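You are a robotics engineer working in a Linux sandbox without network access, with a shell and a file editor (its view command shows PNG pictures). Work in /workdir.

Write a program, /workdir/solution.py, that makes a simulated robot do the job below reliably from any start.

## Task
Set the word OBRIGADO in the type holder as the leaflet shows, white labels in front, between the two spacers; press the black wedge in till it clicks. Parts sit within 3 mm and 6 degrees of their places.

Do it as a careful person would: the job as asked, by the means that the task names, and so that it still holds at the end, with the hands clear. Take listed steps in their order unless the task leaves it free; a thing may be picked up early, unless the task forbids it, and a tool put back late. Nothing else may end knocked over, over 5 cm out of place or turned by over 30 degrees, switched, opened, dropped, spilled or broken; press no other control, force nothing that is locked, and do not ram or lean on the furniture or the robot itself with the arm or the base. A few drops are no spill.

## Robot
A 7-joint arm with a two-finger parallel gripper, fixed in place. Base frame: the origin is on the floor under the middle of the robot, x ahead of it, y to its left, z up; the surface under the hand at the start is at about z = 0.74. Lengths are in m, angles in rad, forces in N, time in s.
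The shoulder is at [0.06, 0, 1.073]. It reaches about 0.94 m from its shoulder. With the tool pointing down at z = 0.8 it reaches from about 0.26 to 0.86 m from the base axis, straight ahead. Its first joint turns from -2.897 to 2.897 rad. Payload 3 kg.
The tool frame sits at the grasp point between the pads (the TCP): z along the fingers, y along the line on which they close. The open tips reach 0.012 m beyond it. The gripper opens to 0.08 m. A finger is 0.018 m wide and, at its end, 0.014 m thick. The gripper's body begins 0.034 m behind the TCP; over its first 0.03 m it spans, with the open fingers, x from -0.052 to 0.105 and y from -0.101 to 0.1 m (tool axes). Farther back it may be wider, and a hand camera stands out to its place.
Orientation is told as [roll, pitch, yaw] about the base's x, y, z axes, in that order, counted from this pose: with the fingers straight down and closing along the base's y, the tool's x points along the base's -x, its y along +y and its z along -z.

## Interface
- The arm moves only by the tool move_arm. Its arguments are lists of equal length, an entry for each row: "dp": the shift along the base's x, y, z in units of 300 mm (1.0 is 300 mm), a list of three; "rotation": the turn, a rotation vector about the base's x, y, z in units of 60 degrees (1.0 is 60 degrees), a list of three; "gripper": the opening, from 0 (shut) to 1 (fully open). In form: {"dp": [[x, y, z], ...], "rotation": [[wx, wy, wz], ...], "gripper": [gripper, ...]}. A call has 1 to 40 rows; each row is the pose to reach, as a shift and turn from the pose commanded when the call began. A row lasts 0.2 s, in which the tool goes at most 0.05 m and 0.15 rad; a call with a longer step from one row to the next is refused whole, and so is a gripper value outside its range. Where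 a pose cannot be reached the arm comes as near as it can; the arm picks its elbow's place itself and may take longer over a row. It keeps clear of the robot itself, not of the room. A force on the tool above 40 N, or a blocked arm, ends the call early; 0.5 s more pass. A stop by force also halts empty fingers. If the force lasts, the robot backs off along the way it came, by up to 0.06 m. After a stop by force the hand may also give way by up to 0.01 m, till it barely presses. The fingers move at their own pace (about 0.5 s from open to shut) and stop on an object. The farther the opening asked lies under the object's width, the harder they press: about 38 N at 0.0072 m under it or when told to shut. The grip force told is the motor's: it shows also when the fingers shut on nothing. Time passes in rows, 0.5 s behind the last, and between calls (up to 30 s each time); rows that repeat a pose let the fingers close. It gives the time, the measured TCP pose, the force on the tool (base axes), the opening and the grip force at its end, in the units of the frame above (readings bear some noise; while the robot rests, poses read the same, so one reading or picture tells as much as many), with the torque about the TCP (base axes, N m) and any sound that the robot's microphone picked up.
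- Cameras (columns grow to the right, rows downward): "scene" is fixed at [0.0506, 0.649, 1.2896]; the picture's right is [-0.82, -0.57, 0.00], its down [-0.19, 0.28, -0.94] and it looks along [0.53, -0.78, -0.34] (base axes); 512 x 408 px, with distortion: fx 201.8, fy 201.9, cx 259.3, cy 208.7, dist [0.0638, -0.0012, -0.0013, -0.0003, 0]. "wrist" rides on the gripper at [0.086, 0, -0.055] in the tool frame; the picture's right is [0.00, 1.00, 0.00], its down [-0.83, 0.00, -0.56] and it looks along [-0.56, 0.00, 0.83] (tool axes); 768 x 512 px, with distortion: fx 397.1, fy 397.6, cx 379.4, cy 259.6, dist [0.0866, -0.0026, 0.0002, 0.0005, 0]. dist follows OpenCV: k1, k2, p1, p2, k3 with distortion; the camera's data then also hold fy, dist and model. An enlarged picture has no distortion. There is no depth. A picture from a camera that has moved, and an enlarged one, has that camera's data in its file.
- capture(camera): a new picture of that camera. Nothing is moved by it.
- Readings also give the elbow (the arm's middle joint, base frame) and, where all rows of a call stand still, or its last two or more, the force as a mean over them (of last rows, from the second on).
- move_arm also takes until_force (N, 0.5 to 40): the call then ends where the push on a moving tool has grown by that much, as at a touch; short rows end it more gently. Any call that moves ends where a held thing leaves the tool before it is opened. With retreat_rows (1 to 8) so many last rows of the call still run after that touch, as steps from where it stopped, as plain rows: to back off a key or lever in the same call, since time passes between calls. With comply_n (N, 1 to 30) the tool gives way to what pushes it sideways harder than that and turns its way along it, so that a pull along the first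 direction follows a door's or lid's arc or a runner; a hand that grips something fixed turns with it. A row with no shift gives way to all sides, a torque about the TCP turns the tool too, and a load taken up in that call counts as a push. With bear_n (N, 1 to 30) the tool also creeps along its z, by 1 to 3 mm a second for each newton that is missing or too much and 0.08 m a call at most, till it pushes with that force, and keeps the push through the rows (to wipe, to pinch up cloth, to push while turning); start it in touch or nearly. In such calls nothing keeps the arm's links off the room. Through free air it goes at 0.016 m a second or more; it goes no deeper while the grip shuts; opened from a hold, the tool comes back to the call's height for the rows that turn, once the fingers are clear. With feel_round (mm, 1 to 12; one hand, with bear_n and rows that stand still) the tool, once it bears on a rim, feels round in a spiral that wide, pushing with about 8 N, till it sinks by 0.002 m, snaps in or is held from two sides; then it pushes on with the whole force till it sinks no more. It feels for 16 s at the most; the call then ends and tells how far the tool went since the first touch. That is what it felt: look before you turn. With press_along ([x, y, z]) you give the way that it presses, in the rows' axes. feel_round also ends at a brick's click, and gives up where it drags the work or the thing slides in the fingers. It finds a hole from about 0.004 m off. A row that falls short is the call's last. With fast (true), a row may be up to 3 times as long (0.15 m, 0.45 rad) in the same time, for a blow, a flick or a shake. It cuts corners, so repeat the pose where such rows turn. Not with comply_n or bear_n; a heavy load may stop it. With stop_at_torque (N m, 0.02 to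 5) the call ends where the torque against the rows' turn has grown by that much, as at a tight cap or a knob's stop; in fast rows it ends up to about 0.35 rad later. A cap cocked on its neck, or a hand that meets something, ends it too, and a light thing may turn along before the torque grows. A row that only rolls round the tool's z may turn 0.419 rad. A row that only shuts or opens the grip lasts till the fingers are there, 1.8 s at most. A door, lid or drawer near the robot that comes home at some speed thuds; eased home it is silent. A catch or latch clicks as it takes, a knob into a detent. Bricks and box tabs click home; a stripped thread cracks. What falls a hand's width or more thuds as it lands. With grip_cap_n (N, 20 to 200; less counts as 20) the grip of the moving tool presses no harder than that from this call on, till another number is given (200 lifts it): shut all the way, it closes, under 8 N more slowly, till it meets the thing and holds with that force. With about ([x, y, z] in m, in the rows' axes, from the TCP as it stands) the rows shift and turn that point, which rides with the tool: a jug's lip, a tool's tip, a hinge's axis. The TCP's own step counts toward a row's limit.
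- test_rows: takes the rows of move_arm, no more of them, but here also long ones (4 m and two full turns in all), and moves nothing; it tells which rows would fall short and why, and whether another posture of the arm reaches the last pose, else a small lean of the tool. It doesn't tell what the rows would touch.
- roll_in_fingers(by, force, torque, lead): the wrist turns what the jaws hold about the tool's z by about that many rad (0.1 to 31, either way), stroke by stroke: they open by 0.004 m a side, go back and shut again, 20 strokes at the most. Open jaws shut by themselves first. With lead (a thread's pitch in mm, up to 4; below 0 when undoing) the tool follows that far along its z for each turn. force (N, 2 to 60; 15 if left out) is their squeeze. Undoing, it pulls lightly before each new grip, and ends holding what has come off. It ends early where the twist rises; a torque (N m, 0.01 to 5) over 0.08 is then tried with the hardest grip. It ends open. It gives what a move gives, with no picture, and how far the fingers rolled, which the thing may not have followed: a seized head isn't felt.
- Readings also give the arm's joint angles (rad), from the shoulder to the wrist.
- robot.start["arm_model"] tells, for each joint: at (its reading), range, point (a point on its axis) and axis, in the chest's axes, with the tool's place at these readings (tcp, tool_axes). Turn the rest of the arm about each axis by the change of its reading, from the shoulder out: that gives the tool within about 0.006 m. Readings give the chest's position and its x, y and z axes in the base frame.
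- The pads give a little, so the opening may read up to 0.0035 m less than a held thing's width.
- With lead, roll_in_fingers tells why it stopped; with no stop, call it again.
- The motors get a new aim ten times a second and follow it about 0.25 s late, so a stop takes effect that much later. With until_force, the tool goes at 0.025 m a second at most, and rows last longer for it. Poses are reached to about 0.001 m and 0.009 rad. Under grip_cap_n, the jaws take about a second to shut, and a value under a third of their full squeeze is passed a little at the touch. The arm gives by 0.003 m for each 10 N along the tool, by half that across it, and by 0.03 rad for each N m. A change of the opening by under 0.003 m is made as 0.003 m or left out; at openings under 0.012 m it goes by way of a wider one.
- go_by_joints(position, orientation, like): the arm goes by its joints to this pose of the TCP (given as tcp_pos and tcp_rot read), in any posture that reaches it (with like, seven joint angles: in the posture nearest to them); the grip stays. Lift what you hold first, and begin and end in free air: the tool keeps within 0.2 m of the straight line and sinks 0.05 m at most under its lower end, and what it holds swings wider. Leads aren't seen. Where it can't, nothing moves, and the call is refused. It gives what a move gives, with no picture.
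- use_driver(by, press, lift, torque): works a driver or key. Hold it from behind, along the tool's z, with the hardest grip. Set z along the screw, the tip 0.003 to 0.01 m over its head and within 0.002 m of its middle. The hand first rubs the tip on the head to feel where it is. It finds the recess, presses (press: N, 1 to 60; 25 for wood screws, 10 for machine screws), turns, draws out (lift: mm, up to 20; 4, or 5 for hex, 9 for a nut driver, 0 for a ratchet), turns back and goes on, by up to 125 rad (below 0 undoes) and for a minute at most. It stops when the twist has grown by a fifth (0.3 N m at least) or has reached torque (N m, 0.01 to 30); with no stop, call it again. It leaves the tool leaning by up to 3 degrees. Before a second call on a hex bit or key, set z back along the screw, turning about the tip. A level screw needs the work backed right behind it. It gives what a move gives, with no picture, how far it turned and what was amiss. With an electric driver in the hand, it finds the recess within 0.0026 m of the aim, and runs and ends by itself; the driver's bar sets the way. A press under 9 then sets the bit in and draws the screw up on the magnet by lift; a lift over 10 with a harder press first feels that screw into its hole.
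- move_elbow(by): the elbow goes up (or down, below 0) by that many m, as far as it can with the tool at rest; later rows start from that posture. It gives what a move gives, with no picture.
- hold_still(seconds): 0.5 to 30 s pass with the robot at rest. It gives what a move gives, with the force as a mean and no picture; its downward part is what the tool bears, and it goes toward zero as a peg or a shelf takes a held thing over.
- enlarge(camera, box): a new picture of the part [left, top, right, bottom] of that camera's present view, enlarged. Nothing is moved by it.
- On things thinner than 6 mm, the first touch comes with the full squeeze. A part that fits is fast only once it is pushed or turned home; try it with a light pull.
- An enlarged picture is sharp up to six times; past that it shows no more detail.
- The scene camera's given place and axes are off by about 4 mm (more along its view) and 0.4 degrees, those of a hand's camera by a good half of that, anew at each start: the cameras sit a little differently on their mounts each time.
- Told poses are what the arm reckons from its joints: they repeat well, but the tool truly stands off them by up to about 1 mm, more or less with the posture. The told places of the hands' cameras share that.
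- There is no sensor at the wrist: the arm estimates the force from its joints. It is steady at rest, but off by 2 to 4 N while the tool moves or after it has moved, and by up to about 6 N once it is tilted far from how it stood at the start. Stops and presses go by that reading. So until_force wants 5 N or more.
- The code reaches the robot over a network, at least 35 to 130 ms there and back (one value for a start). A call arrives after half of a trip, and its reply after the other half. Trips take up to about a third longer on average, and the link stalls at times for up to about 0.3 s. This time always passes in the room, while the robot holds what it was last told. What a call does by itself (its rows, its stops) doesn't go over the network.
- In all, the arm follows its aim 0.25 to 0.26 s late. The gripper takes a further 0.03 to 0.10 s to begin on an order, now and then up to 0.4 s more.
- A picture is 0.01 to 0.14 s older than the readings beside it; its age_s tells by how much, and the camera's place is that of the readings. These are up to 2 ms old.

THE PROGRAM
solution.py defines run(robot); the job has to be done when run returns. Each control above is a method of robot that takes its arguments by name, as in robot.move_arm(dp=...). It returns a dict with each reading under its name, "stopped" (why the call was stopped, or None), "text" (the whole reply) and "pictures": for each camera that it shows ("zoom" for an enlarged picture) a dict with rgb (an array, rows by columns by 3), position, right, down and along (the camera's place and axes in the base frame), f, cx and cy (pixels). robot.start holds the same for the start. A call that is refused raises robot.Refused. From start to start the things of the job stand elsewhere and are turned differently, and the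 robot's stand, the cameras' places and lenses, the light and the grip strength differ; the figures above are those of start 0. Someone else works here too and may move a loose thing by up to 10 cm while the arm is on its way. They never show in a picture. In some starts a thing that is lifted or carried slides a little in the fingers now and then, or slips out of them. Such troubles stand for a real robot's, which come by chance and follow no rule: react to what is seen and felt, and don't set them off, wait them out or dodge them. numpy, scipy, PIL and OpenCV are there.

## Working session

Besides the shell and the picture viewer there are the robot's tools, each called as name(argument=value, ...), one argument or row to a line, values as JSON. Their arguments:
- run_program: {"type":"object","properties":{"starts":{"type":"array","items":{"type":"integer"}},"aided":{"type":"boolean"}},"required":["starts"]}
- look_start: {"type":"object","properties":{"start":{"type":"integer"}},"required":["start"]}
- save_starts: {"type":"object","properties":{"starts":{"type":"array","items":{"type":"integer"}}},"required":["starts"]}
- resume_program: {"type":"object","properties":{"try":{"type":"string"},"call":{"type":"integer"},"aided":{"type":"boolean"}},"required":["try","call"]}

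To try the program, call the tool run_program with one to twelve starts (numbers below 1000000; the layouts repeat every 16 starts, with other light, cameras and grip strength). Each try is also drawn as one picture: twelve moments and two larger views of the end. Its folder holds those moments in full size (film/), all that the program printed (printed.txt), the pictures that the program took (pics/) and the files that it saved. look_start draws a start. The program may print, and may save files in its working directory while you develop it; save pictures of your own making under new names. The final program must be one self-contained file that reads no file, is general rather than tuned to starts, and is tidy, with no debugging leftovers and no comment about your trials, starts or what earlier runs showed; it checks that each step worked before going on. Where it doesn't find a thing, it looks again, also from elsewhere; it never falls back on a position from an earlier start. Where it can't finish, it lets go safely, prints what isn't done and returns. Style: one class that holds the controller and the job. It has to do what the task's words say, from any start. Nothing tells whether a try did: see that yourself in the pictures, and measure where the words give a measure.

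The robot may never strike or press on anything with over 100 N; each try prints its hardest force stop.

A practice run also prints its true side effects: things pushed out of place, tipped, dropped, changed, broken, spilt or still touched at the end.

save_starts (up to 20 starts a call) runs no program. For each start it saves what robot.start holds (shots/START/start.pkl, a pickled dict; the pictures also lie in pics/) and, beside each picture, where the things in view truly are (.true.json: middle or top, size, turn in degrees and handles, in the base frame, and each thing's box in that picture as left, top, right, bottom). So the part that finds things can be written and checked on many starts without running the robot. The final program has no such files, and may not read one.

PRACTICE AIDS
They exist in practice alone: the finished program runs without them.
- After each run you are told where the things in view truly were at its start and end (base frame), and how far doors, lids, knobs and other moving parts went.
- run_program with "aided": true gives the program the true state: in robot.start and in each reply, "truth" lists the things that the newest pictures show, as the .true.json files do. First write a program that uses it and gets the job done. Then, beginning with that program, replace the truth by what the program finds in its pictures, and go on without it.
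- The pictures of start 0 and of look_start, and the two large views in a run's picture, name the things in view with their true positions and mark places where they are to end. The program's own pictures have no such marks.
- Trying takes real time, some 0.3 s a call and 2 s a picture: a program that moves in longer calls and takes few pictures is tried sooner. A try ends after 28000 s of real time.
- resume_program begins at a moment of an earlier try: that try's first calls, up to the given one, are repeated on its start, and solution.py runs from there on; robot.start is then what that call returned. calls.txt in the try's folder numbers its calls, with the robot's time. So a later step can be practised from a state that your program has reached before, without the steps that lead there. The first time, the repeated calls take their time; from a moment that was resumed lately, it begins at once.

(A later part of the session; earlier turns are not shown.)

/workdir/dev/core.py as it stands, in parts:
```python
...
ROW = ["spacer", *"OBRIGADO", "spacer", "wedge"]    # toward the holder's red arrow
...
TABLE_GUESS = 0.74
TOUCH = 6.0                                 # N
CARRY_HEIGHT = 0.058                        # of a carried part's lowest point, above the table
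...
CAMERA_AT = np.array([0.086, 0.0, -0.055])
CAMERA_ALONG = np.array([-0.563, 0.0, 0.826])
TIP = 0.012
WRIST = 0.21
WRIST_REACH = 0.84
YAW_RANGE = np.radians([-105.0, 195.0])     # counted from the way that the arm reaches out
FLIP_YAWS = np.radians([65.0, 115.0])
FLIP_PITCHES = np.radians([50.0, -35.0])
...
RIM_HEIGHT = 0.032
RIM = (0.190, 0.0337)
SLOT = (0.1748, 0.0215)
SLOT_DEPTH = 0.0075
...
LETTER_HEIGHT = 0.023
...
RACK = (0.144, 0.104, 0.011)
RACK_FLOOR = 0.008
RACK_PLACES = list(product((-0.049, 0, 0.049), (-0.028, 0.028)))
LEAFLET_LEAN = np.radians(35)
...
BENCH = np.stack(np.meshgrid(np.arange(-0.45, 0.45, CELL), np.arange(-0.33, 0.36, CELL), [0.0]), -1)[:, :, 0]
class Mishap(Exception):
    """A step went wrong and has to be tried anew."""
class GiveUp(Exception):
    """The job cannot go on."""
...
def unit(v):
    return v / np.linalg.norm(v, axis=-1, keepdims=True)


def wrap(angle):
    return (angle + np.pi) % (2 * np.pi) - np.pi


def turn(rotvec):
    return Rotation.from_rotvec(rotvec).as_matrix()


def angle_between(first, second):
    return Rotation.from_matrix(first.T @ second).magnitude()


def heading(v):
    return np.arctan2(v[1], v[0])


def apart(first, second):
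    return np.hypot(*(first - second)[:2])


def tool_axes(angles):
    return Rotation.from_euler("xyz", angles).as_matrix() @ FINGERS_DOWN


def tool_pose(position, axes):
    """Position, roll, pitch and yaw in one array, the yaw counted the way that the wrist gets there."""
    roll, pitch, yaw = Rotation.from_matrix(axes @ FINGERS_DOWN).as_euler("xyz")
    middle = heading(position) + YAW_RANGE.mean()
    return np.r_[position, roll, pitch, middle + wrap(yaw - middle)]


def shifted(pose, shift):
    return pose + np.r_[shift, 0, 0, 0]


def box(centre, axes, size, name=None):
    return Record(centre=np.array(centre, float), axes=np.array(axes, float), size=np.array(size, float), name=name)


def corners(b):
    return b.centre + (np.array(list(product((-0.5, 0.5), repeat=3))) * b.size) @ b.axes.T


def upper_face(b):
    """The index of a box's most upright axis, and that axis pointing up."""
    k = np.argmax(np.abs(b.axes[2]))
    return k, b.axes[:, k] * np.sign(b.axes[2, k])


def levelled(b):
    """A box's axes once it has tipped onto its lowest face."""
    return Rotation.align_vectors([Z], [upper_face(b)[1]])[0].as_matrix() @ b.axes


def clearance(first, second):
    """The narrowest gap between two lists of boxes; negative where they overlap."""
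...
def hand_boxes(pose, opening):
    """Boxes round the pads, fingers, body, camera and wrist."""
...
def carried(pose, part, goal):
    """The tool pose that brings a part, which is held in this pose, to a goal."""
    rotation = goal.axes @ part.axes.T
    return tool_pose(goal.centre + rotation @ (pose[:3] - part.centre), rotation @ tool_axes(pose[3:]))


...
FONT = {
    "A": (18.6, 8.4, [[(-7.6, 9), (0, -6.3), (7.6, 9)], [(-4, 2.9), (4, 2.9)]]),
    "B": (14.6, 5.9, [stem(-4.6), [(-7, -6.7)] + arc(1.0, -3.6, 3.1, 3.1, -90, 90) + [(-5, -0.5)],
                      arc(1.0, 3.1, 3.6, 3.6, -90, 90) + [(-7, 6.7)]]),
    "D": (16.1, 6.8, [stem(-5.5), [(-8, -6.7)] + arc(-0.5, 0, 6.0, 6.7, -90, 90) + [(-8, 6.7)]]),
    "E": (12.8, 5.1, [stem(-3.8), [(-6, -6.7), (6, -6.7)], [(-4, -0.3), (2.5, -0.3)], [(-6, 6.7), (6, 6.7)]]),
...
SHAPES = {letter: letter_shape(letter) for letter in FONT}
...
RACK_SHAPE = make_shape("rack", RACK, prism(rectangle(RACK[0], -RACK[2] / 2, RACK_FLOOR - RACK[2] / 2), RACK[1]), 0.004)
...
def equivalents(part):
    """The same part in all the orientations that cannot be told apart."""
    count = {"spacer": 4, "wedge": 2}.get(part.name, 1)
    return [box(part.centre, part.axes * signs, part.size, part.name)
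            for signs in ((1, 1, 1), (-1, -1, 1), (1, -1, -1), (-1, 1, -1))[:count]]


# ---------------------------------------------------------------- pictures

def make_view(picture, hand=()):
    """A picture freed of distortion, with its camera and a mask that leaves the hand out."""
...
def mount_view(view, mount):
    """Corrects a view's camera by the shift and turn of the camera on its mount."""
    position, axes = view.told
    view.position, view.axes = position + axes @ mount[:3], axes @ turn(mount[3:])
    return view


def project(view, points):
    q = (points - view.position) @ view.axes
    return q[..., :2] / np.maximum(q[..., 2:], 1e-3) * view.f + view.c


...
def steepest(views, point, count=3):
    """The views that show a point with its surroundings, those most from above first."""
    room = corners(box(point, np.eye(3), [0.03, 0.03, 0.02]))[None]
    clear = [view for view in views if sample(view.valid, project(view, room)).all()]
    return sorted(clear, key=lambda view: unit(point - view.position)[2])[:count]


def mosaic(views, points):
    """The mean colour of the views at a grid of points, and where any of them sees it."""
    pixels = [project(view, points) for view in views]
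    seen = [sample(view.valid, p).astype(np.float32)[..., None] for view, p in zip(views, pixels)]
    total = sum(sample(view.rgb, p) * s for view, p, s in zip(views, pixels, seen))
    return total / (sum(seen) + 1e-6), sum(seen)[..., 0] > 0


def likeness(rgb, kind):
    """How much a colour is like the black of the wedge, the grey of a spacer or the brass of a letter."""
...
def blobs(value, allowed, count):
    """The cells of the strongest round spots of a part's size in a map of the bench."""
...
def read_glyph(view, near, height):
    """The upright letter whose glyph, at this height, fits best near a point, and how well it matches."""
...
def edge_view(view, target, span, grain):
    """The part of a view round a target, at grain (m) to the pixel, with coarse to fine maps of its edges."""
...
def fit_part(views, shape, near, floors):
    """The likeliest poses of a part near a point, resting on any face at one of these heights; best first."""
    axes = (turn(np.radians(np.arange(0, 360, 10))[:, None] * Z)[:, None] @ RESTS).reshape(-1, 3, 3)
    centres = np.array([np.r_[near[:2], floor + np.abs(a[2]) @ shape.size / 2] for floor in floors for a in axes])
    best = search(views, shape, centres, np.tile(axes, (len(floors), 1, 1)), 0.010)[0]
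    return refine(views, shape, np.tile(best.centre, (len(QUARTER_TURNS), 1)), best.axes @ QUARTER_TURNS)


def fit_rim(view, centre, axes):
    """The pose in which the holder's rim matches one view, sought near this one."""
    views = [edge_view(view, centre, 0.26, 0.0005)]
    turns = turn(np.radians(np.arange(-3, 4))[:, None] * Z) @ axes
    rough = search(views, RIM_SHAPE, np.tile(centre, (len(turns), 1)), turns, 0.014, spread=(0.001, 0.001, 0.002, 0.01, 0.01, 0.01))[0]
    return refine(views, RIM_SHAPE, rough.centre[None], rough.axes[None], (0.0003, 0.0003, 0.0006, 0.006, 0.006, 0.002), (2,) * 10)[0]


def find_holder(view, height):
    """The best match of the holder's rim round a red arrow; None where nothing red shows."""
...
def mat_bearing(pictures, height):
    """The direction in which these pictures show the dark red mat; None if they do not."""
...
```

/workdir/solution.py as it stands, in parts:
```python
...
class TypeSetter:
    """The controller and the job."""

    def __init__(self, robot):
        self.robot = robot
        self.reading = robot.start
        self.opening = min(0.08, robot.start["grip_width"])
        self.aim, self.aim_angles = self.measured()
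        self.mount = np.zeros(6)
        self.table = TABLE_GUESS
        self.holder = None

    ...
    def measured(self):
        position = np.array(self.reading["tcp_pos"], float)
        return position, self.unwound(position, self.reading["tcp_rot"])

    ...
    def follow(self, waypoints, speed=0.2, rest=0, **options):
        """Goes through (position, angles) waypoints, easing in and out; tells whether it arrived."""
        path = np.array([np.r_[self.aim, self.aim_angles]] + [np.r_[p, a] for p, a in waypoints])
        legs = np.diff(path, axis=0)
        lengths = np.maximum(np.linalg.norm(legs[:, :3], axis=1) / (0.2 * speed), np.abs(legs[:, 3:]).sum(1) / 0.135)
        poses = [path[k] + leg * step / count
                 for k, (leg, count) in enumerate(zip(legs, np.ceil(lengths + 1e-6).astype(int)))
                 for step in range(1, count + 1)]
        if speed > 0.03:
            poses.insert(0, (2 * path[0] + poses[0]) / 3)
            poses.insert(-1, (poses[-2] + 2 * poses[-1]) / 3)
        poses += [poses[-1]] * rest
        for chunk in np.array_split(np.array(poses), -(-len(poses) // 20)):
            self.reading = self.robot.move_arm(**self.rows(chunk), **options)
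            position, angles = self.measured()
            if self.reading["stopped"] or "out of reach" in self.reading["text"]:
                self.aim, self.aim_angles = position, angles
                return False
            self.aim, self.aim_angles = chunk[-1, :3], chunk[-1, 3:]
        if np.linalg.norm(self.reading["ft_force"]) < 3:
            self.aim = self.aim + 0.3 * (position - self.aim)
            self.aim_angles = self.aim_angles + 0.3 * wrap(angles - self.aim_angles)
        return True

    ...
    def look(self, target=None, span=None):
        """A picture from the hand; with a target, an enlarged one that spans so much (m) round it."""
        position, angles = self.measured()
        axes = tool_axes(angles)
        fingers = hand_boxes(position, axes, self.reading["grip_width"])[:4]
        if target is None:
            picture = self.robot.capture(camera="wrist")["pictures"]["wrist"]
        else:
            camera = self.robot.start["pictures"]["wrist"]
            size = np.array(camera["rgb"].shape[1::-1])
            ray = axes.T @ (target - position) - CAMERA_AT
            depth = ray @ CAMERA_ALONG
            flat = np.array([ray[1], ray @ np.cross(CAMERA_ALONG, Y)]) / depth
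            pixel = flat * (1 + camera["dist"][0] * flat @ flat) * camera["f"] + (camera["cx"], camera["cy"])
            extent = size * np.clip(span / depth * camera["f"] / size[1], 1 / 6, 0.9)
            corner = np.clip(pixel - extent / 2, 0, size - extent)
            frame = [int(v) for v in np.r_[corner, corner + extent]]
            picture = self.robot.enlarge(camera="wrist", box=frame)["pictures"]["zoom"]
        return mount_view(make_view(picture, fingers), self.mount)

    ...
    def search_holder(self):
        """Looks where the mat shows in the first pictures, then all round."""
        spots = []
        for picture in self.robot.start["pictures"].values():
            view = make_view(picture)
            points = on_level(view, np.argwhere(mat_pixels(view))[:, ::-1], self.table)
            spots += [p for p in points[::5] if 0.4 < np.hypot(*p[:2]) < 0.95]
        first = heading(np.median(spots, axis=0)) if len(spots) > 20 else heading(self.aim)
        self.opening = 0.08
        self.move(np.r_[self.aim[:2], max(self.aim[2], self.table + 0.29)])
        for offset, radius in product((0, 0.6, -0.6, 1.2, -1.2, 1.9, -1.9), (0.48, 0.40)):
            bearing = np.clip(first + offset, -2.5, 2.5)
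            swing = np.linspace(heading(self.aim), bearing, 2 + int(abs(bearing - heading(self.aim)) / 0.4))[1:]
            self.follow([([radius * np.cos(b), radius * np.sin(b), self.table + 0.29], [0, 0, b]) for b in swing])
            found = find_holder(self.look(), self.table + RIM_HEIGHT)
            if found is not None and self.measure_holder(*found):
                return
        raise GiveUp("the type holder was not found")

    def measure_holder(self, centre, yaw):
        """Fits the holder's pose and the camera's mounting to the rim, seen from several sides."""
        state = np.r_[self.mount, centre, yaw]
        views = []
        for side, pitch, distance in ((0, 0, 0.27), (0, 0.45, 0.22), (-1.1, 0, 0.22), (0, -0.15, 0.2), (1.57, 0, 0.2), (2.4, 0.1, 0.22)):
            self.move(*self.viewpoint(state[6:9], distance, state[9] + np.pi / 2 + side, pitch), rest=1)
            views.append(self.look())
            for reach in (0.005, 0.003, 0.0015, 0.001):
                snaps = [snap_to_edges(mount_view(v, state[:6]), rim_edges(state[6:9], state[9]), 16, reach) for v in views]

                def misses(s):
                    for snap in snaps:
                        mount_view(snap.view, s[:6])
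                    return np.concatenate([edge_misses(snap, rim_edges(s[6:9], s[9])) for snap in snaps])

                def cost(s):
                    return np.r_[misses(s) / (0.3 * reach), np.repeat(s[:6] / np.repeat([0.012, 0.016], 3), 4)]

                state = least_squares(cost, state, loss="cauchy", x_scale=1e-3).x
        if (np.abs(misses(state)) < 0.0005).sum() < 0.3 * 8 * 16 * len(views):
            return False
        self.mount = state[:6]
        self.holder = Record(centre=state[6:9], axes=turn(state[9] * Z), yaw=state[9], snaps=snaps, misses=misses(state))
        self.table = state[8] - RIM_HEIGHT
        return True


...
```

```bash
cd /workdir && cp dev/core.py dev/p1.py && cat > dev/p2.py <<'E'
class TypeSetter:
    """The controller and the job."""

    def __init__(self, robot):
        self.robot = robot
        self.reading = robot.start
        self.opening = min(0.08, robot.start["grip_width"])
        self.aim = self.pose()
        self.mount = np.zeros(6)            # shift and turn of the hand camera
        self.table = TABLE_GUESS
        self.holder = None
        self.fixtures = []                  # boxes round the table, the holder and the leaflet
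        self.things = []                    # loose parts and racks, as last seen
        self.overview = []                  # the views of the last survey
        self.seeds = {}                     # its spots that might be parts, by kind
        self.row = []                       # the parts that sit in the slot
        self.slot_y = 0.0                   # the middle of the slot as felt
        self.held = None
        self.clicked = False

    # ------------------------------------------------------------ moving

    def pose(self):
        return tool_pose(np.array(self.reading["tcp_pos"], float), tool_axes(self.reading["tcp_rot"]))

    def rows(self, poses):
        turns = [Rotation.from_matrix(tool_axes(pose[3:]) @ tool_axes(self.aim[3:]).T).as_rotvec() for pose in poses]
        return dict(dp=[((pose - self.aim)[:3] / 0.3).tolist() for pose in poses],
                    rotation=[(t / np.radians(60)).tolist() for t in turns],
                    gripper=[self.opening / 0.08] * len(poses))

    def move(self, *waypoints, speed=0.2, rest=0, **options):
        """Goes through these poses, easing in and out; tells whether it arrived."""
        poses = [self.aim]
        for goal in waypoints:
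            leg = goal - poses[-1]
            count = int(max(np.linalg.norm(leg[:3]) / (0.2 * speed), np.abs(leg[3:]).sum() / 0.135)) + 1
            poses += list(np.linspace(poses[-1], goal, count + 1)[1:])
        if speed > 0.03 and len(poses) > 2:
            poses.insert(1, (2 * poses[0] + poses[1]) / 3)
            poses.insert(-1, (poses[-2] + 2 * poses[-1]) / 3)
        poses = np.array(poses[1:] + poses[-1:] * rest)
        for chunk in np.array_split(poses, -(-len(poses) // 20)):
            self.reading = self.robot.move_arm(**self.rows(chunk), **options)
            self.clicked |= any(word in str(self.reading.get("heard")) for word in ("snap", "click"))
            if self.held and self.reading["grip_width"] < 0.004:
                self.aim, self.held = self.pose(), None
                raise Mishap("it slipped out of the fingers")
            if self.reading["stopped"] or "out of reach" in self.reading["text"]:
                self.aim = self.pose()
                return False
            self.aim = chunk[-1]
        if np.linalg.norm(self.reading["ft_force"]) < 3:
            self.aim = self.aim + 0.3 * np.r_[(self.pose() - self.aim)[:3], wrap(self.pose() - self.aim)[3:]]
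        return True

    def feel(self, goal, force=TOUCH):
        """Creeps toward a pose till something is touched; tells whether it was."""
        return not self.move(goal, speed=0.02, until_force=force)

    def settle(self, goal):
        """Corrects the hand's place by its readings."""
        for _ in range(3):
            error = (goal - self.pose())[:3]
            if np.linalg.norm(error[:2]) < 0.0002 or self.feel(shifted(self.aim, error * (1, 1, 0))):
                return

    def grip(self, opening):
        self.opening = opening
        self.move(self.aim)
        return self.reading["grip_width"]

    def rise(self, height):
        """Goes straight up till the tool is that high above the table."""
        if self.aim[2] < self.table + height:
            self.move(shifted(self.aim, (self.table + height - self.aim[2]) * Z), speed=0.12)

    def is_free(self, pose, opening, boxes):
        in_range = YAW_RANGE[0] <= pose[5] - heading(pose) <= YAW_RANGE[1]
        return in_range and (not boxes or clearance(hand_boxes(pose, opening), boxes) > 0)

    def travel(self, goal, speed=0.22):
        """Goes to a pose in free air, drawing back and up on the way where the leaflet calls for it."""
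        for back in (0, 0.03, 0.06, 0.1):
            ends = [shifted(p, back * (Z / 2 - np.r_[unit(p[:2]), 0])) for p in (self.aim, goal)]
            way = np.linspace(*ends, 12)
            if not self.fixtures or all(clearance(hand_boxes(p, self.opening), self.fixtures) > 0 for p in way):
                break
        if not self.move(*(ends if back else []), goal, speed=speed, rest=1) and self.reading["stopped"]:
            raise Mishap("the arm was stopped on its way")

    def can_reach(self, *poses):
        path = np.vstack([np.linspace(a, b, 5)[1:] for a, b in zip((self.aim, *poses), poses)])
        return "every row is in reach" in self.robot.test_rows(**self.rows(path))["text"]

    # ------------------------------------------------------------ looking

    def look(self, target=None, span=None):
        """A picture from the hand; with a target, an enlarged one that spans so much (m) round it."""
        pose = self.pose()
        if target is None:
            picture = self.robot.capture(camera="wrist")["pictures"]["wrist"]
        else:
            camera = self.robot.start["pictures"]["wrist"]
            size = np.array(camera["rgb"].shape[1::-1])
            ray = tool_axes(pose[3:]).T @ (target - pose[:3]) - CAMERA_AT
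            depth = ray @ CAMERA_ALONG
            flat = np.array([ray[1], ray @ np.cross(CAMERA_ALONG, Y)]) / depth
            pixel = flat * (1 + camera["dist"][0] * flat @ flat) * camera["f"] + (camera["cx"], camera["cy"])
            extent = size * np.clip(span / depth * camera["f"] / size[1], 1 / 6, 0.9)
            corner = np.clip(pixel - extent / 2, 0, size - extent)
            picture = self.robot.enlarge(camera="wrist", box=[int(v) for v in np.r_[corner, corner + extent]])["pictures"]["zoom"]
        return mount_view(make_view(picture, hand_boxes(pose, self.reading["grip_width"])[:4]), self.mount)

    @staticmethod
    def viewpoint(target, distance, yaw, pitch=0.0):
        """The tool pose from which the camera looks at a target, drawn in to where the arm reaches."""
        axes = tool_axes([0, pitch, yaw])
        position = target - axes @ (CAMERA_AT + distance * CAMERA_ALONG)
        wrist = (position - WRIST * axes[:, 2]) * (1, 1, 0)
        return tool_pose(position - unit(wrist) * max(0, np.linalg.norm(wrist) - WRIST_REACH), axes)

    def on_bench(self, points):
        """Turns points that are given along and across the holder, and above the table, into the base frame."""
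        return self.holder.centre + (points - RIM_HEIGHT * Z) @ self.holder.axes.T

    def off_bench(self, points):
        return (points - self.holder.centre) @ self.holder.axes + RIM_HEIGHT * Z

    def ahead(self):
        """The tool's yaw at which the camera faces the front of the holder."""
        return heading(self.holder.axes[:, 1])

    def search_holder(self):
        """Looks where the mat shows in the first pictures, then all round."""
        first = mat_bearing(self.robot.start["pictures"].values(), self.table)
        first = heading(self.aim) if first is None else first
        self.opening = 0.08
        self.rise(0.29)
        for offset, radius in product((0, 0.6, -0.6, 1.2, -1.2, 1.9, -1.9), (0.48, 0.42)):
            bearing = np.clip(first + offset, -2.5, 2.5)
            swing = np.linspace(heading(self.aim), bearing, 2 + int(abs(bearing - heading(self.aim)) / 0.4))[1:]
            self.move(*(np.array([radius * np.cos(b), radius * np.sin(b), self.table + 0.29, 0, 0, b]) for b in swing), rest=1)
            rim = find_holder(self.look(), self.table + RIM_HEIGHT)
            if rim and rim.score > 0.12 and self.measure_holder(rim):
                return
        raise GiveUp("the type holder was not found")

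    def measure_holder(self, rim):
        """Fits the holder's pose and the camera's mounting to the rim, seen from several sides."""
        state = np.r_[np.zeros(6), rim.centre, heading(rim.axes[:, 0])]
        marks = corners(box([0, 0, 0], np.eye(3), [*RIM, 0]))[::2]
        sightings = []

        def misses(s):
            points = s[6:9] + marks @ turn(s[9] * Z).T
            return np.concatenate([(project(mount_view(view, s[:6]), points) - seen).ravel() for view, seen in sightings])

        def cost(s):
            return np.r_[misses(s) / 0.5, s[:6] / np.repeat([0.003, 0.005], 3), (s[8] - self.table - RIM_HEIGHT) / 0.02]

        for side, pitch, distance, along in ((0, 0.1, 0.27, 0), (0, 0.1, 0.26, -0.09), (0, 0.1, 0.26, 0.09), (0, 0.45, 0.21, 0),
                                             (-1.1, 0, 0.22, 0), (0.6, -0.1, 0.2, 0), (1.57, 0, 0.2, 0), (2.4, 0.1, 0.22, 0)):
            axes = turn(state[9] * Z)
            self.travel(self.viewpoint(state[6:9] + along * axes[:, 0], distance, state[9] + np.pi / 2 + side, pitch))
            view = mount_view(self.look(), state[:6])
            fit = fit_rim(view, state[6:9], axes)
            if fit.score > 0.1:
                sightings.append((view, project(view, fit.centre + marks @ fit.axes.T)))
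                state = least_squares(cost, state, loss="cauchy", x_scale=1e-3).x
            elif not sightings:
                return False
        if len(sightings) < 5 or np.median(np.abs(misses(state))) > 1:
            return False
        self.mount, self.table = state[:6], state[8] - RIM_HEIGHT
        self.holder = box(state[6:9], turn(state[9] * Z), [*RIM, 0])
        self.fixtures = [box(self.on_bench(np.array(centre)), self.holder.axes, size) for centre, size in (
            ((0, 0, -0.05), (3, 3, 0.102)), ((0, 0, 0), (*RIM, 2 * RIM_HEIGHT + 0.002)),
            ((0, 0, 0), (0.212, 0.054, 0.018)), ((0, 0.065, 0), (0.028, 0.1, 0.066)))]
        return True

    def survey(self, shift=0.0):
        """Looks over the whole bench and notes the leaflet, the racks and the loose parts."""
        self.rise(0.08)
        self.opening = 0.08
        self.overview = []
        for x, y in ((-0.2, -0.09), (0, -0.09), (0.2, -0.09), (0.2, 0.14), (0, 0.14), (-0.2, 0.14)):
            self.travel(self.viewpoint(self.on_bench(np.array([x + shift, y - abs(shift) / 2, 0])), 0.31, self.ahead() + 3 * shift, 0.3))
            self.overview.append(self.look())
        foot = self.note_leaflet()
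        points = self.on_bench(BENCH + 0.022 * Z)
        rgb, seen = mosaic(self.overview, points)
        self.seeds = {kind: points[blobs(likeness(rgb, kind), seen & (BENCH[..., 1] < foot - 0.012), count)]
                      for kind, count in (("letter", 40), ("spacer", 12), ("wedge", 12))}
        self.things = []
        glyphs = [read_glyph(view, seed, self.table + RACK_FLOOR + LETTER_HEIGHT)
                  for seed in self.seeds["letter"] for view in steepest(self.overview, seed)]
        for letter in sorted(glyphs, key=lambda g: -g.match):
            if letter.match > 0.79 and self.is_new(letter.centre):
                self.things.append(letter)
        self.note_racks()
        for name in ("spacer", "wedge"):
            self.things += self.rough_fits(name)[:ROW[len(self.row):].count(name)]

    def note_leaflet(self):
        """Takes the leaflet, from its white foot on, as an obstacle; gives the foot's distance behind the holder."""
        rgb, _ = mosaic(self.overview, self.on_bench(BENCH))
        white = cv2.morphologyEx(np.uint8((likeness(rgb, "spacer") > 0.3) & (BENCH[..., 1] > 0.1)), cv2.MORPH_OPEN, np.ones((3, 25)))
        columns = np.flatnonzero(white.any(0))
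        if len(columns) < 60:
            return BENCH[-1, 0, 1]
        x, y = BENCH[white.argmax(0)[columns], columns, :2].T
        slope, foot = least_squares(lambda line: line[0] * x + line[1] - y, [0, np.median(y)], loss="cauchy", f_scale=0.002).x
        axes = self.holder.axes @ turn(np.arctan(slope) * Z) @ turn(-LEAFLET_LEAN * X)
        self.fixtures[4:] = [box(self.on_bench((foot - 0.012) * Y) + axes @ (0, 0.05, 0.15), axes, (1.2, 0.1, 0.4))]
        return foot

    def note_racks(self):
        """Finds the racks that the letters stand in."""
        fits = []
        for letter in self.things:
            views = [edge_view(view, letter.centre, 0.3, 0.001) for view in steepest(self.overview, letter.centre, 2)]
            axes = np.repeat([letter.axes, letter.axes @ turn(np.pi / 2 * Z)], len(RACK_PLACES), 0)
            centres = np.r_[letter.centre[:2], self.table + RACK[2] / 2] - np.array([a[:, :2] @ p for a, p in zip(axes, RACK_PLACES * 2)])
            fits += refine(views, RACK_SHAPE, centres, axes, (0.002, 0.002, 0, 0, 0, 0.04), (0, 0, 0, 0, 1, 1, 1))[:1]
        for rack in sorted(fits, key=lambda fit: -fit.score):
            if rack.quality > 0.05 and all(apart(rack.centre, t.centre) > 0.1 for t in self.things if t.name == "rack"):
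                self.things.append(rack)

    def is_new(self, point):
        return all(apart(point, t.centre) > 0.014 for t in self.things + self.row if t.name != "rack")

    def floors(self, point):
        """The heights on which a part may rest at a point."""
        x, y, _ = self.off_bench(point)
        at_holder = abs(x) < 0.12 and abs(y) < 0.04
        return self.table + np.arange(0, RIM_HEIGHT + 0.001 if at_holder else RACK_FLOOR + 0.001, RACK_FLOOR)

    def rough_fits(self, name):
        """The places in the last survey that this part fits, apart from known things; best first."""
        seeds = [seed for seed in self.seeds.get(name, self.seeds["letter"]) if self.is_new(seed) and steepest(self.overview, seed)]
        fits = [fit_part([edge_view(view, seed, 0.08, 0.0005) for view in steepest(self.overview, seed)],
                         SHAPES[name], seed, self.floors(seed))[0] for seed in seeds[:6]]
        return sorted((fit for fit in fits if fit.quality > 0 and self.is_new(fit.centre)), key=lambda fit: -fit.quality)

    def inspect(self, name, near):
        """Measures a part from close by, from as many sides as it takes to be sure; None if it is not there."""
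        self.rise(0.08)
        self.opening = 0.08
        pictures, views, best = [], [], None
        for side in (0, 1.57, 3.0, -1.4):
            pose = self.viewpoint(near, 0.2, self.ahead() + side)
            if not self.is_free(pose, self.opening, self.fixtures):
                continue
            self.travel(pose)
            pictures.append(self.look(near, 0.08))
            views.append(edge_view(pictures[-1], near, 0.08, 0.00027))
            if len(views) > 1:
                fits = fit_part(views, SHAPES[name], near, self.floors(near))
                best = fits[0]
                rival = next(f for f in fits if min(angle_between(f.axes, e.axes) for e in equivalents(best)) > 0.6)
                if best.quality > 0.12 and best.score - rival.score > 0.012:
                    break
        if best is None or best.quality < 0.08 or any(apart(best.centre, p.centre) < 0.008 for p in self.row):
            return None
        if upper_face(best)[1][2] > np.cos(0.08):
            best.axes = levelled(best)
        if name in FONT and best.axes[2, 2] > 0.99:
            glyphs = [read_glyph(picture, best.centre, best.centre[2] + LETTER_HEIGHT / 2) for picture in pictures]
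            if max(glyphs, key=lambda g: g.match).name != name:
                return None
        return best

    def find(self, name):
        """A loose part of this name, measured from close by; surveys the bench anew where it is not found."""
        for shift in (None, 0.0, 0.07, -0.07):
            if shift is not None:
                self.survey(shift)
            known = [t for t in self.things if t.name == name]
            for spot in known or (self.rough_fits(name)[:3] if self.overview else []):
                self.things = [t for t in self.things if t is not spot]
                part = self.inspect(name, spot.centre)
                if part:
                    self.things = [t for t in self.things if t.name == "rack" or apart(t.centre, part.centre) > 0.01] + [part]
                    return part
        raise GiveUp(f"no loose {name} was found")

    def still_there(self, part):
        """Checks from right above that a part has not been moved since it was measured."""
        view = edge_view(self.look(part.centre, 0.07), part.centre, 0.07, 0.00027)
        fit = refine([view], SHAPES[part.name], part.centre[None], part.axes[None], (0.0008, 0.0008, 0, 0, 0, 0.03))[0]
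        return fit.quality > 0.03 and apart(fit.centre, part.centre) < 0.002

    def check_row(self):
        """Looks at the row from the front, and counts only the parts up to the first that does not sit right."""
        self.rise(0.08)
        self.opening = 0.08
        middle = (self.row[0].centre + self.row[-1].centre) / 2
        for side in (0, 0.5):
            self.travel(self.viewpoint(middle, 0.2, self.ahead() + side))
            picture = self.look(middle, 0.06 + apart(self.row[0].centre, self.row[-1].centre) / 2)
            fits = [refine([edge_view(picture, p.centre, 0.06, 0.00027)], SHAPES[p.name], p.centre + np.arange(-1, 2)[:, None] * 0.0015 * p.axes[:, 0],
                           np.tile(p.axes, (3, 1, 1)), (0.0006, 0.0006, 0, 0.02, 0.02, 0.02))[0] for p in self.row]
            good = [fit.quality > 0.02 and apart(fit.centre, p.centre) < 0.0025 and angle_between(fit.axes, p.axes) < 0.09
                    for fit, p in zip(fits, self.row)]
            if all(good):
                return
        self.things += self.row[good.index(False):]
        self.row = self.row[:good.index(False)]
        raise Mishap("a part does not sit right in the slot")

    # ------------------------------------------------------------ planning

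    def obstacles(self, part):
        return self.fixtures + [box(t.centre, t.axes, t.size + 0.003) for t in self.things + self.row if t is not part]

    def row_end(self):
        return self.off_bench(self.row[-1].centre)[0] + self.row[-1].size[0] / 2 if self.row else -SLOT[0] / 2

    def seat(self, part, gap=0.0):
        """A part as it would sit in the slot, this far from the end of the row."""
        centre = np.array([self.row_end() + gap + part.size[0] / 2, self.slot_y, RIM_HEIGHT - SLOT_DEPTH + part.size[2] / 2])
        return box(self.on_bench(centre), self.holder.axes, part.size, part.name)

    @staticmethod
    def grasp(part, across, pitch, offset):
        """A grasp that closes along this axis of a part, leans by pitch from its upper face and lies off its middle."""
        down = -upper_face(part)[1]
        axes = turn(pitch * across) @ np.column_stack([np.cross(across, down), across, down])
        return Record(part=part, pose=tool_pose(part.centre + offset, axes), width=np.abs(across @ part.axes) @ part.size, goal=None)

    def setting_grasps(self, part):
        """Grasps by front and back that leave an upright part's foot and its side toward the row free."""
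        for p in equivalents(part):
            if p.axes[2, 2] > 0.999:
                offset = (max(0, 0.0105 - p.size[0] / 2), 0, max(0.0225, p.size[2] - 0.001) - p.size[2] / 2)
                yield self.grasp(p, -p.axes[:, 1], 0, p.axes @ offset)

    def flipping_grasps(self, part):
        """Leaning grasps from which a swing of the wrist brings a part onto its foot, or from its head onto its back."""
        k, up = upper_face(part)
        for p in equivalents(part):
            if p.axes[2, 2] < 0.5:
                foot, length = (-p.axes[:, 2], p.size[2]) if k != 2 else (p.axes[:, 1], p.size[1])
                offset = foot * (length / 2 - max(0.021, length - 0.003)) + up * (max(0.0165, p.size[k] - 0.004) - p.size[k] / 2)
                grasp = self.grasp(p, np.cross(foot, up), FLIP_PITCHES[0], offset)
                grasp.goal = np.r_[grasp.pose[:2], self.table + max(0.021, length - 0.003) + 0.002, 0, FLIP_PITCHES[1], grasp.pose[5]]
                yield grasp

    def shifting_grasps(self, part):
        """Any grasps from above, the deepest and most upright first."""
        k, up = upper_face(part)
        for pitch, above, j, sign in product((0, 0.25, -0.25, 0.5, -0.5), (0, 0.003, 0.006), {0, 1, 2} - {k}, (1, -1)):
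            yield self.grasp(part, sign * part.axes[:, j], pitch, up * (part.size[k] / 2 + above))

    def has_room(self, grasp, obstacles):
        """Whether the hand fits round a part; notes how wide it may open there."""
        for play in (0.014, 0.007):
            grasp.opening = grasp.width + play
            if all(self.is_free(shifted(grasp.pose, height * Z), grasp.opening, obstacles) for height in (0, 0.02)):
                return True
        return False

    def advances(self, part, obstacles):
        """The grasps that set a part into the slot, or stand it up where it lies on the open table."""
        yield from (grasp for grasp in self.setting_grasps(part) if self.has_room(grasp, obstacles))
        if corners(part)[:, 2].min() < self.table + 0.004 and upper_face(part)[1][2] > 0.999 and np.hypot(*part.centre[:2]) < 0.62:
            for grasp in self.flipping_grasps(part):
                room = box(np.r_[part.centre[:2], self.table + 0.03], part.axes, [0.05] * 3)
                if (FLIP_YAWS[0] < grasp.pose[5] - heading(grasp.pose) < FLIP_YAWS[1] and self.has_room(grasp, obstacles)
                        and self.is_free(grasp.goal, grasp.opening, obstacles) and clearance([room], obstacles[1:]) > 0):
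                    yield grasp

    def free_places(self, part, obstacles):
        """The part on open spots of the table, turned so that it can be taken on from there."""
        k, _ = upper_face(part)
        for y, x in product((-0.14, -0.18, -0.22), (0, 0.07, -0.07, 0.14, -0.14)):
            centre = self.on_bench(np.array([x, y, part.size[k] / 2]))
            if np.hypot(*centre[:2]) > 0.36 and clearance([box(centre, np.eye(3), [0.08] * 3)], obstacles[1:]) > 0:
                level = levelled(part)
                for quarter in range(4):
                    yaw = heading(centre) - heading(level[:, k - 1]) + quarter * np.pi / 2
                    place = box(centre, turn(yaw * Z) @ level, part.size, part.name)
                    if any(FLIP_YAWS[0] < g.pose[5] - heading(g.pose) < FLIP_YAWS[1] for g in self.advances(place, obstacles)):
                        yield place

    def plan(self, part, barred):
        """The next grasp of a part: with no goal it sets it in the slot, else it puts it down at that tool pose."""
        obstacles = self.obstacles(part)

        def is_open(grasp):
            tried = any(np.allclose(grasp.pose, pose, atol=0.004, rtol=0.03) for pose in barred)
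            return not tried and self.can_reach(shifted(grasp.pose, 0.05 * Z), grasp.pose)

        for grasp in sorted(self.advances(part, obstacles), key=lambda g: abs(g.pose[5] - self.ahead() - np.pi / 2)):
            if is_open(grasp):
                return grasp
        places = list(self.free_places(part, obstacles))
        for grasp in self.shifting_grasps(part):
            if self.has_room(grasp, obstacles) and is_open(grasp):
                goals = [carried(grasp.pose, part, place) for place in places]
                goals = [goal for goal in goals if self.is_free(shifted(goal, 0.002 * Z), grasp.opening, obstacles) and goal[5] > heading(goal) - 1]
                if goals:
                    grasp.goal = goals[0]
                    return grasp
        raise GiveUp(f"the {part.name} lies where the hand cannot take it")

    # ------------------------------------------------------------ handling

    def pick(self, grasp):
        """Takes a part and lifts it over everything else."""
        part, above = grasp.part, shifted(grasp.pose, 0.05 * Z)
        self.travel(above)
        if not self.still_there(part):
            raise Mishap("it is no longer where it was seen")
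        self.grip(grasp.opening)
        self.move(shifted(grasp.pose, 0.03 * Z))
        if self.feel(grasp.pose) and self.pose()[2] > grasp.pose[2] + 0.002:
            raise Mishap("the hand met something on its way down")
        if self.reading["stopped"]:
            self.move(shifted(self.aim, 0.002 * Z))
        grasp.pose = self.pose()
        if not -0.0035 < self.grip(0.0) - grasp.width < 0.001:
            self.grip(grasp.opening)
            raise Mishap("the fingers did not close on it squarely")
        self.held = grasp
        self.things = [t for t in self.things if apart(t.centre, part.centre) > 0.001 or t.name == "rack"]
        grasp.reach = grasp.pose[2] - corners(part)[:, 2].min()
        self.rise(CARRY_HEIGHT + grasp.reach)

    def carry(self, goal):
        """Brings the held part over a tool pose."""
        self.travel(np.r_[goal[:2], self.table + CARRY_HEIGHT + self.held.reach, goal[3:]], speed=0.15)

    def let_go(self):
        opening, self.held = self.held.width + 0.010, None
        self.grip(opening)
        self.rise(0.09)

    def put_down(self, goal):
        """Sets the held part on the table at a tool pose."""
        grasp = self.held
        self.carry(goal)
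        self.move(shifted(goal, 0.018 * Z), speed=0.1)
        self.feel(shifted(goal, -0.008 * Z))
        rotation = tool_axes(goal[3:]) @ tool_axes(grasp.pose[3:]).T
        centre = self.pose()[:3] + rotation @ (grasp.part.centre - grasp.pose[:3])
        self.things.append(box(centre, rotation @ grasp.part.axes, grasp.part.size, grasp.part.name))
        self.let_go()

    def enter_slot(self):
        """Lowers the held part into the slot beside the row, trying to either side where it meets the rim."""
        grasp, across = self.held, self.holder.axes[:, 1]
        room = SLOT[0] / 2 - self.row_end() - grasp.part.size[0]
        needed = 0.003 if grasp.part.name == "wedge" else SLOT_DEPTH - 0.003
        gap = min(0.003, room / 2)
        for offset in (0, 0.0008, -0.0008, 0, 0.0016, -0.0016, 0.0024, -0.0024):
            goal = shifted(carried(grasp.pose, grasp.part, self.seat(grasp.part, gap)), offset * across)
            if apart(self.aim, goal) > 0.01:
                self.carry(goal)
            self.move(np.r_[goal[:2], self.aim[2], goal[3:]])
            if not self.feel(shifted(goal, (SLOT_DEPTH + 0.002) * Z)):
                self.settle(goal)
                self.feel(shifted(self.aim, -(SLOT_DEPTH + 0.006) * Z))
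            height = self.pose()[2] - goal[2]
            if height < needed:
                return True
            if height > 2 * SLOT_DEPTH:
                gap = min(gap + 0.003, room / 2)
            self.move(shifted(self.aim, 0.004 * Z))
        return False

    def seat_part(self):
        """Centres the held part between the walls of the slot, slides it up to the row and leaves it there."""
        grasp, (along, across, _) = self.held, self.holder.axes.T
        self.move(shifted(self.aim, 0.001 * Z))
        start, walls = self.aim, []
        for side in (1, -1):
            self.move(shifted(start, side * 0.0016 * across), speed=0.02)
            walls.append(self.pose())
        self.move(shifted(self.aim, (walls[0] - walls[1])[:3] / 2 + 0.0008 * across))
        self.slot_y += (np.mean(walls, axis=0) - carried(grasp.pose, grasp.part, self.seat(grasp.part)))[:3] @ across
        self.feel(shifted(self.aim, -0.012 * along))
        self.move(shifted(self.aim, 0.0005 * along))
        self.row.append(self.seat(grasp.part, 0.0001))
        self.let_go()

    def press_wedge(self):
        """Pushes the wedge down, first in the grip and then with the closed fingertips, till it clicks."""
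        wedge = self.seat(self.held.part, (SLOT[0] / 2 - self.row_end() - self.held.part.size[0]) / 2)
        self.clicked = False
        self.push(14)
        self.let_go()
        self.grip(0.0)
        self.travel(tool_pose(wedge.centre + (wedge.size[2] / 2 + TIP + 0.02) * Z, tool_axes(self.aim[3:])))
        self.feel(shifted(self.aim, -0.024 * Z))
        self.push(38)
        self.rise(0.09)
        self.row.append(wedge)

    def push(self, limit):
        """Presses down in small steps till a click is heard or the force reaches the limit."""
        for _ in range(25):
            if self.clicked or self.reading["ft_force"][2] > limit or not self.move(shifted(self.aim, -0.001 * Z), speed=0.02):
                return

    # ------------------------------------------------------------ the job

    def advance(self, name, barred):
        """Takes the next part one step on: to a free spot, onto its foot or into the slot."""
        part = self.find(name)
        grasp = self.plan(part, barred)
        self.pick(grasp)
        if grasp.goal is not None:
            self.put_down(grasp.goal)
            return
        if not self.enter_slot():
            raise Mishap("it would not go into the slot")
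        if name == "wedge":
            self.press_wedge()
        else:
            self.seat_part()
        self.check_row()

    def free_hand(self):
        """Puts down whatever is held, on an open spot of the table, and draws the hand up."""
        if self.held:
            grasp = self.held
            self.rise(CARRY_HEIGHT + grasp.reach)
            place = next(self.free_places(grasp.part, self.obstacles(None)), grasp.part)
            self.put_down(carried(grasp.pose, grasp.part, place))
        self.rise(0.09)

    def run(self):
        try:
            self.search_holder()
            barred, steps = [], 0
            while len(self.row) < len(ROW):
                name, steps = ROW[len(self.row)], steps + 1
                if steps > 60:
                    raise GiveUp("too much went wrong")
                try:
                    self.free_hand()
                    self.advance(name, barred)
                except Mishap as mishap:
                    print(f"{name}: {mishap}")
            print("The word is set and the wedge is in.")
        except GiveUp as error:
            self.free_hand()
            print(f"Not done: {error}. Still to set: {', '.join(ROW[len(self.row):])}.")
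        self.rise(0.25)


def run(robot):
    TypeSetter(robot).run()
E
cat > dev/h_log.py <<'E'


import pickle, time, traceback, os
np.set_printoptions(suppress=True, precision=4, linewidth=200)
HOOKS = {}
class Tap:
    def __init__(s, robot): s.r=robot; s.start=robot.start; s.Refused=robot.Refused; s.t=0; s.n=0; s.truth={}; s.quiet=True
    def __getattr__(s, n):
        f=getattr(s.r,n)
        def g(**k):
            r=f(**k); s.n+=1; s.t=r.get('time',s.t)
            if r.get('truth'): s.truth=r['truth']
            if n=='move_arm':
                why=r['stopped'] or ''
                if (why and 'as much as was asked' not in why) or 'out of reach' in r['text'] or r.get('heard'):
                    print(f'   ! #{s.n}',why[:60],[l[40:150] for l in r['text'].split('\n') if 'out of reach' in l],r.get('heard'),r['tcp_pos'],r['tcp_rot'],r['ft_force'])
            return r
        return g
def desc(p): return 'None' if p is None else f"{p.name} {p.centre.round(4)} yaw {np.degrees(heading(p.axes[:,0] if abs(p.axes[2,0])<.7 else p.axes[:,2])):.0f} up {p.axes[2].round(2)} q {getattr(p,'quality',getattr(p,'match',0)):.2f}"
def spy(name, show):
    f=getattr(TypeSetter,name)
    def g(self,*a,**k):
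        t=time.process_time(); r=f(self,*a,**k)
        print(f'#{self.robot.n} {name} {show(self,r,*a)} ({time.process_time()-t:.1f}s)')
        return r
    setattr(TypeSetter,name,g)
def true_err(s,p):
    if p is None or not s.robot.truth: return ''
    q=min(s.robot.truth,key=lambda q:np.linalg.norm(q['centre']-p.centre))
    return f" | {q['name']} d {(1000*(p.centre-q['centre'])).round(1)} yaw {q['yaw']} tilt {q['tilt']}"
spy('measure_holder',lambda s,r,*a:f'{r} {s.mount} '+(f'{s.holder.centre} {np.degrees(heading(s.holder.axes[:,0])):.2f}' if r else ''))
spy('note_leaflet',lambda s,r:f'{r:.4f}')
spy('survey',lambda s,r,*a:' '.join(f"{t.name}:{getattr(t,'quality',getattr(t,'match',0)):.2f}"+(str(t.centre[:2].round(3)) if len(t.name)>1 else '') for t in s.things))
spy('inspect',lambda s,r,n,p:desc(r)+true_err(s,r))
spy('plan',lambda s,r,*a:f'{r.pose.round(3)} open {r.opening:.3f} goal {None if r.goal is None else r.goal.round(3)}')
spy('pick',lambda s,r,g:f"w {s.reading['grip_width']}")
spy('enter_slot',lambda s,r:f"{r} dz {1000*(s.pose()-carried(s.held.pose,s.held.part,s.seat(s.held.part)))[:3]@s.holder.axes}")
spy('seat_part',lambda s,r:f"slot_y {1000*s.slot_y:.2f} dx {1000*(s.off_bench(s.pose()[:3])-s.off_bench(s.row[-1].centre))[0]-max(0,10.5-500*s.row[-1].size[0]):.2f}")
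spy('push',lambda s,r,l:f"{l} clicked {s.clicked} z {s.pose()[2]:.4f} F {s.reading['ft_force']}")
_refine=refine; LAST=[]
def refine(*a,**k):
    r=_refine(*a,**k); LAST.append(r); return r
def row_fits(s,r):
    return ' '.join(f"{p.name[0]}:{f[0].quality:.2f}{((f[0].centre-p.centre)@p.axes*1000)[:2].round(1)}{np.degrees(angle_between(f[0].axes,p.axes)):.0f}" for f,p in list(zip(LAST[-len(s.row):],s.row))[-(11 if len(s.row)>9 else 2):])
spy('check_row',row_fits)
spy('still_there',lambda s,r,p:f'{r} q {LAST[-1][0].quality:.2f} {((LAST[-1][0].centre-p.centre)*1000).round(1)}')
def run(robot):
    t=TypeSetter(Tap(robot)); t.run(); print('cpu',round(time.process_time()))
E
cat > dev/mk.sh <<'E'
cd /workdir; cat dev/p1.py dev/p2.py > dev/core.py; cat dev/core.py "$@" > solution.py; python -m py_compile solution.py
E
chmod +x dev/mk.sh; dev/mk.sh dev/h_log.py
```

```text
(no output)
```

run_program(
  starts=[3],
  aided=true,
)

```text
start 3: the program ran to its end; ended at 3014 s after 2490 calls; force stops 5, the hardest at 57 N; side effects: none; picture: runs/016_start3/film.png
truly, at the start (base frame, m): type spacer middle [0.433, 0.189, 0.749], turned -73.0 degrees; letter o type middle [0.756, -0.118, 0.76], turned -67.0 degrees; letter b type middle [0.725, 0.181, 0.76], turned -91.0 degrees; letter r type middle [0.705, -0.14, 0.76], turned -67.0 degrees; letter i type middle [0.668, 0.133, 0.76], turned -91.0 degrees; letter g type middle [0.669, 0.182, 0.76], turned -91.0 degrees; letter a type middle [0.726, 0.229, 0.76], turned -91.0 degrees; letter d type middle [0.724, 0.132, 0.76], turned -91.0 degrees; letter o type middle [0.776, -0.163, 0.76], turned -67.0 degrees; type spacer middle [0.549, 0.184, 0.749], turned 168.0 degrees; type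 wedge middle [0.678, -0.006, 0.748], turned 82.0 degrees; letter e type middle [0.67, 0.231, 0.76], turned -91.0 degrees; light type rack middle [0.697, 0.181, 0.745], turned -91.0 degrees; letter p type middle [0.686, -0.095, 0.76], turned -67.0 degrees; letter l type middle [0.737, -0.073, 0.76], turned -67.0 degrees
truly, at the end (base frame, m): type spacer middle [0.466, 0.124, 0.75], turned -164.0 degrees; letter o type middle [0.452, -0.035, 0.752], turned -91.0 degrees; letter b type middle [0.593, 0.106, 0.776], turned -90.0 degrees; letter r type middle [0.593, 0.084, 0.776], turned -90.0 degrees; letter i type middle [0.593, 0.07, 0.776], turned -90.0 degrees; letter g type middle [0.593, 0.056, 0.776], turned -90.0 degrees; letter a type middle [0.593, 0.038, 0.776], turned -90.0 degrees; letter d type middle [0.593, 0.021, 0.776], turned -90.0 degrees; letter o type middle [0.453, 0.051, 0.752], turned -84.0 degrees; type spacer middle [0.452, -0.019, 0.75], turned 89.0 degrees; type wedge middle [0.678, -0.006, 0.748], turned 82.0 degrees; letter p type middle [0.686, -0.095, 0.76], turned -67.0 degrees; letter e type middle [0.67, 0.231, 0.76], turned -91.0 degrees; light type rack middle [0.697, 0.181, 0.745], turned -91.0 degrees; letter l type middle [0.737, -0.073, 0.76], turned -67.0 degrees; dark type rack middle [0.731, -0.129, 0.745], turned -67.0 degrees
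 True q 0.29 [ 0.4 -0.4  0. ] (0.0s)
#2194 pick w 0.0196 (0.1s)
#2219 enter_slot False dz [24.2567 -2.2564 28.037 ] (0.1s)
O: it would not go into the slot
#2230 inspect O [0.4531 0.0512 0.7526] yaw -84 up [ 0. -0.  1.] q 0.32 | letter o type d [0.1 1.2 0.6] yaw -83.0 tilt 0 (0.6s)
#2231 plan [0.453 0.05  0.764 0.    0.    1.681] open 0.034 goal None (0.0s)
#2233 still_there True q 0.29 [0.2 0.2 0. ] (0.0s)
#2238 pick w 0.0194 (0.1s)
#2263 enter_slot False dz [24.058  -3.0156 28.3598] (0.1s)
O: it would not go into the slot
#2274 inspect O [0.4547 0.0515 0.7527] yaw -84 up [ 0. -0.  1.] q 0.31 | letter o type d [0.7 1.5 0.7] yaw -83.0 tilt 0 (0.5s)
#2275 plan [0.455 0.05  0.764 0.    0.    1.673] open 0.034 goal None (0.0s)
#2277 still_there True q 0.27 [ 0.  -0.2  0. ] (0.0s)
#2282 pick w 0.0194 (0.1s)
#2307 enter_slot False dz [24.7649 -2.8114 28.5057] (0.1s)
O: it would not go into the slot
#2317 inspect O [0.453  0.0516 0.7526] yaw -83 up [-0.  0.  1.] q 0.31 | letter o type d [1.  1.6 0.6] yaw -83.0 tilt 0 (0.5s)
#2318 plan [0.453 0.05  0.764 0.    0.    1.694] open 0.034 goal None (0.0s)
#2320 still_there True q 0.33 [ 0.  -0.3  0. ] (0.0s)
#2325 pick w 0.0194 (0.0s)
#2350 enter_slot False dz [24.1105 -2.5432 27.9457] (0.1s)
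O: it would not go into the slot
#2361 inspect O [0.4506 0.0512 0.7527] yaw -84 up [ 0. -0.  1.] q 0.32 | letter o type d [0.6 1.2 0.7] yaw -84.0 tilt 0 (0.5s)
#2362 plan [0.451 0.05  0.764 0.    0.    1.68 ] open 0.034 goal None (0.0s)
#2364 still_there True q 0.30 [ 0.3 -0.2  0. ] (0.0s)
#2369 pick w 0.0194 (0.1s)
#2394 enter_slot False dz [23.8068 -2.8289 28.7996] (0.1s)
O: it would not go into the slot
#2405 inspect O [0.4525 0.0515 0.7525] yaw -83 up [0. 0. 1.] q 0.31 | letter o type d [0.5 1.5 0.5] yaw -83.0 tilt 0 (0.4s)
#2406 plan [0.453 0.05  0.764 0.    0.    1.686] open 0.034 goal None (0.0s)
#2408 still_there True q 0.29 [-0.2 -0.4  0. ] (0.0s)
#2413 pick w 0.0196 (0.1s)
#2438 enter_slot False dz [24.3619 -2.3534 28.1044] (0.1s)
O: it would not go into the slot
#2449 inspect O [0.4533 0.051  0.7529] yaw -84 up [0. 0. 1.] q 0.30 | letter o type d [0.3 1.  0.9] yaw -83.0 tilt 0 (0.4s)
#2450 plan [0.453 0.049 0.764 0.    0.    1.684] open 0.034 goal None (0.0s)
#2452 still_there True q 0.29 [-0.2 -0.2  0. ] (0.0s)
#2457 pick w 0.0196 (0.0s)
#2482 enter_slot False dz [23.7841 -2.3662 28.5142] (0.1s)
O: it would not go into the slot
Not done: too much went wrong. Still to set: O, B, R, I, G, A, D, O, spacer, wedge.
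cpu 54
```

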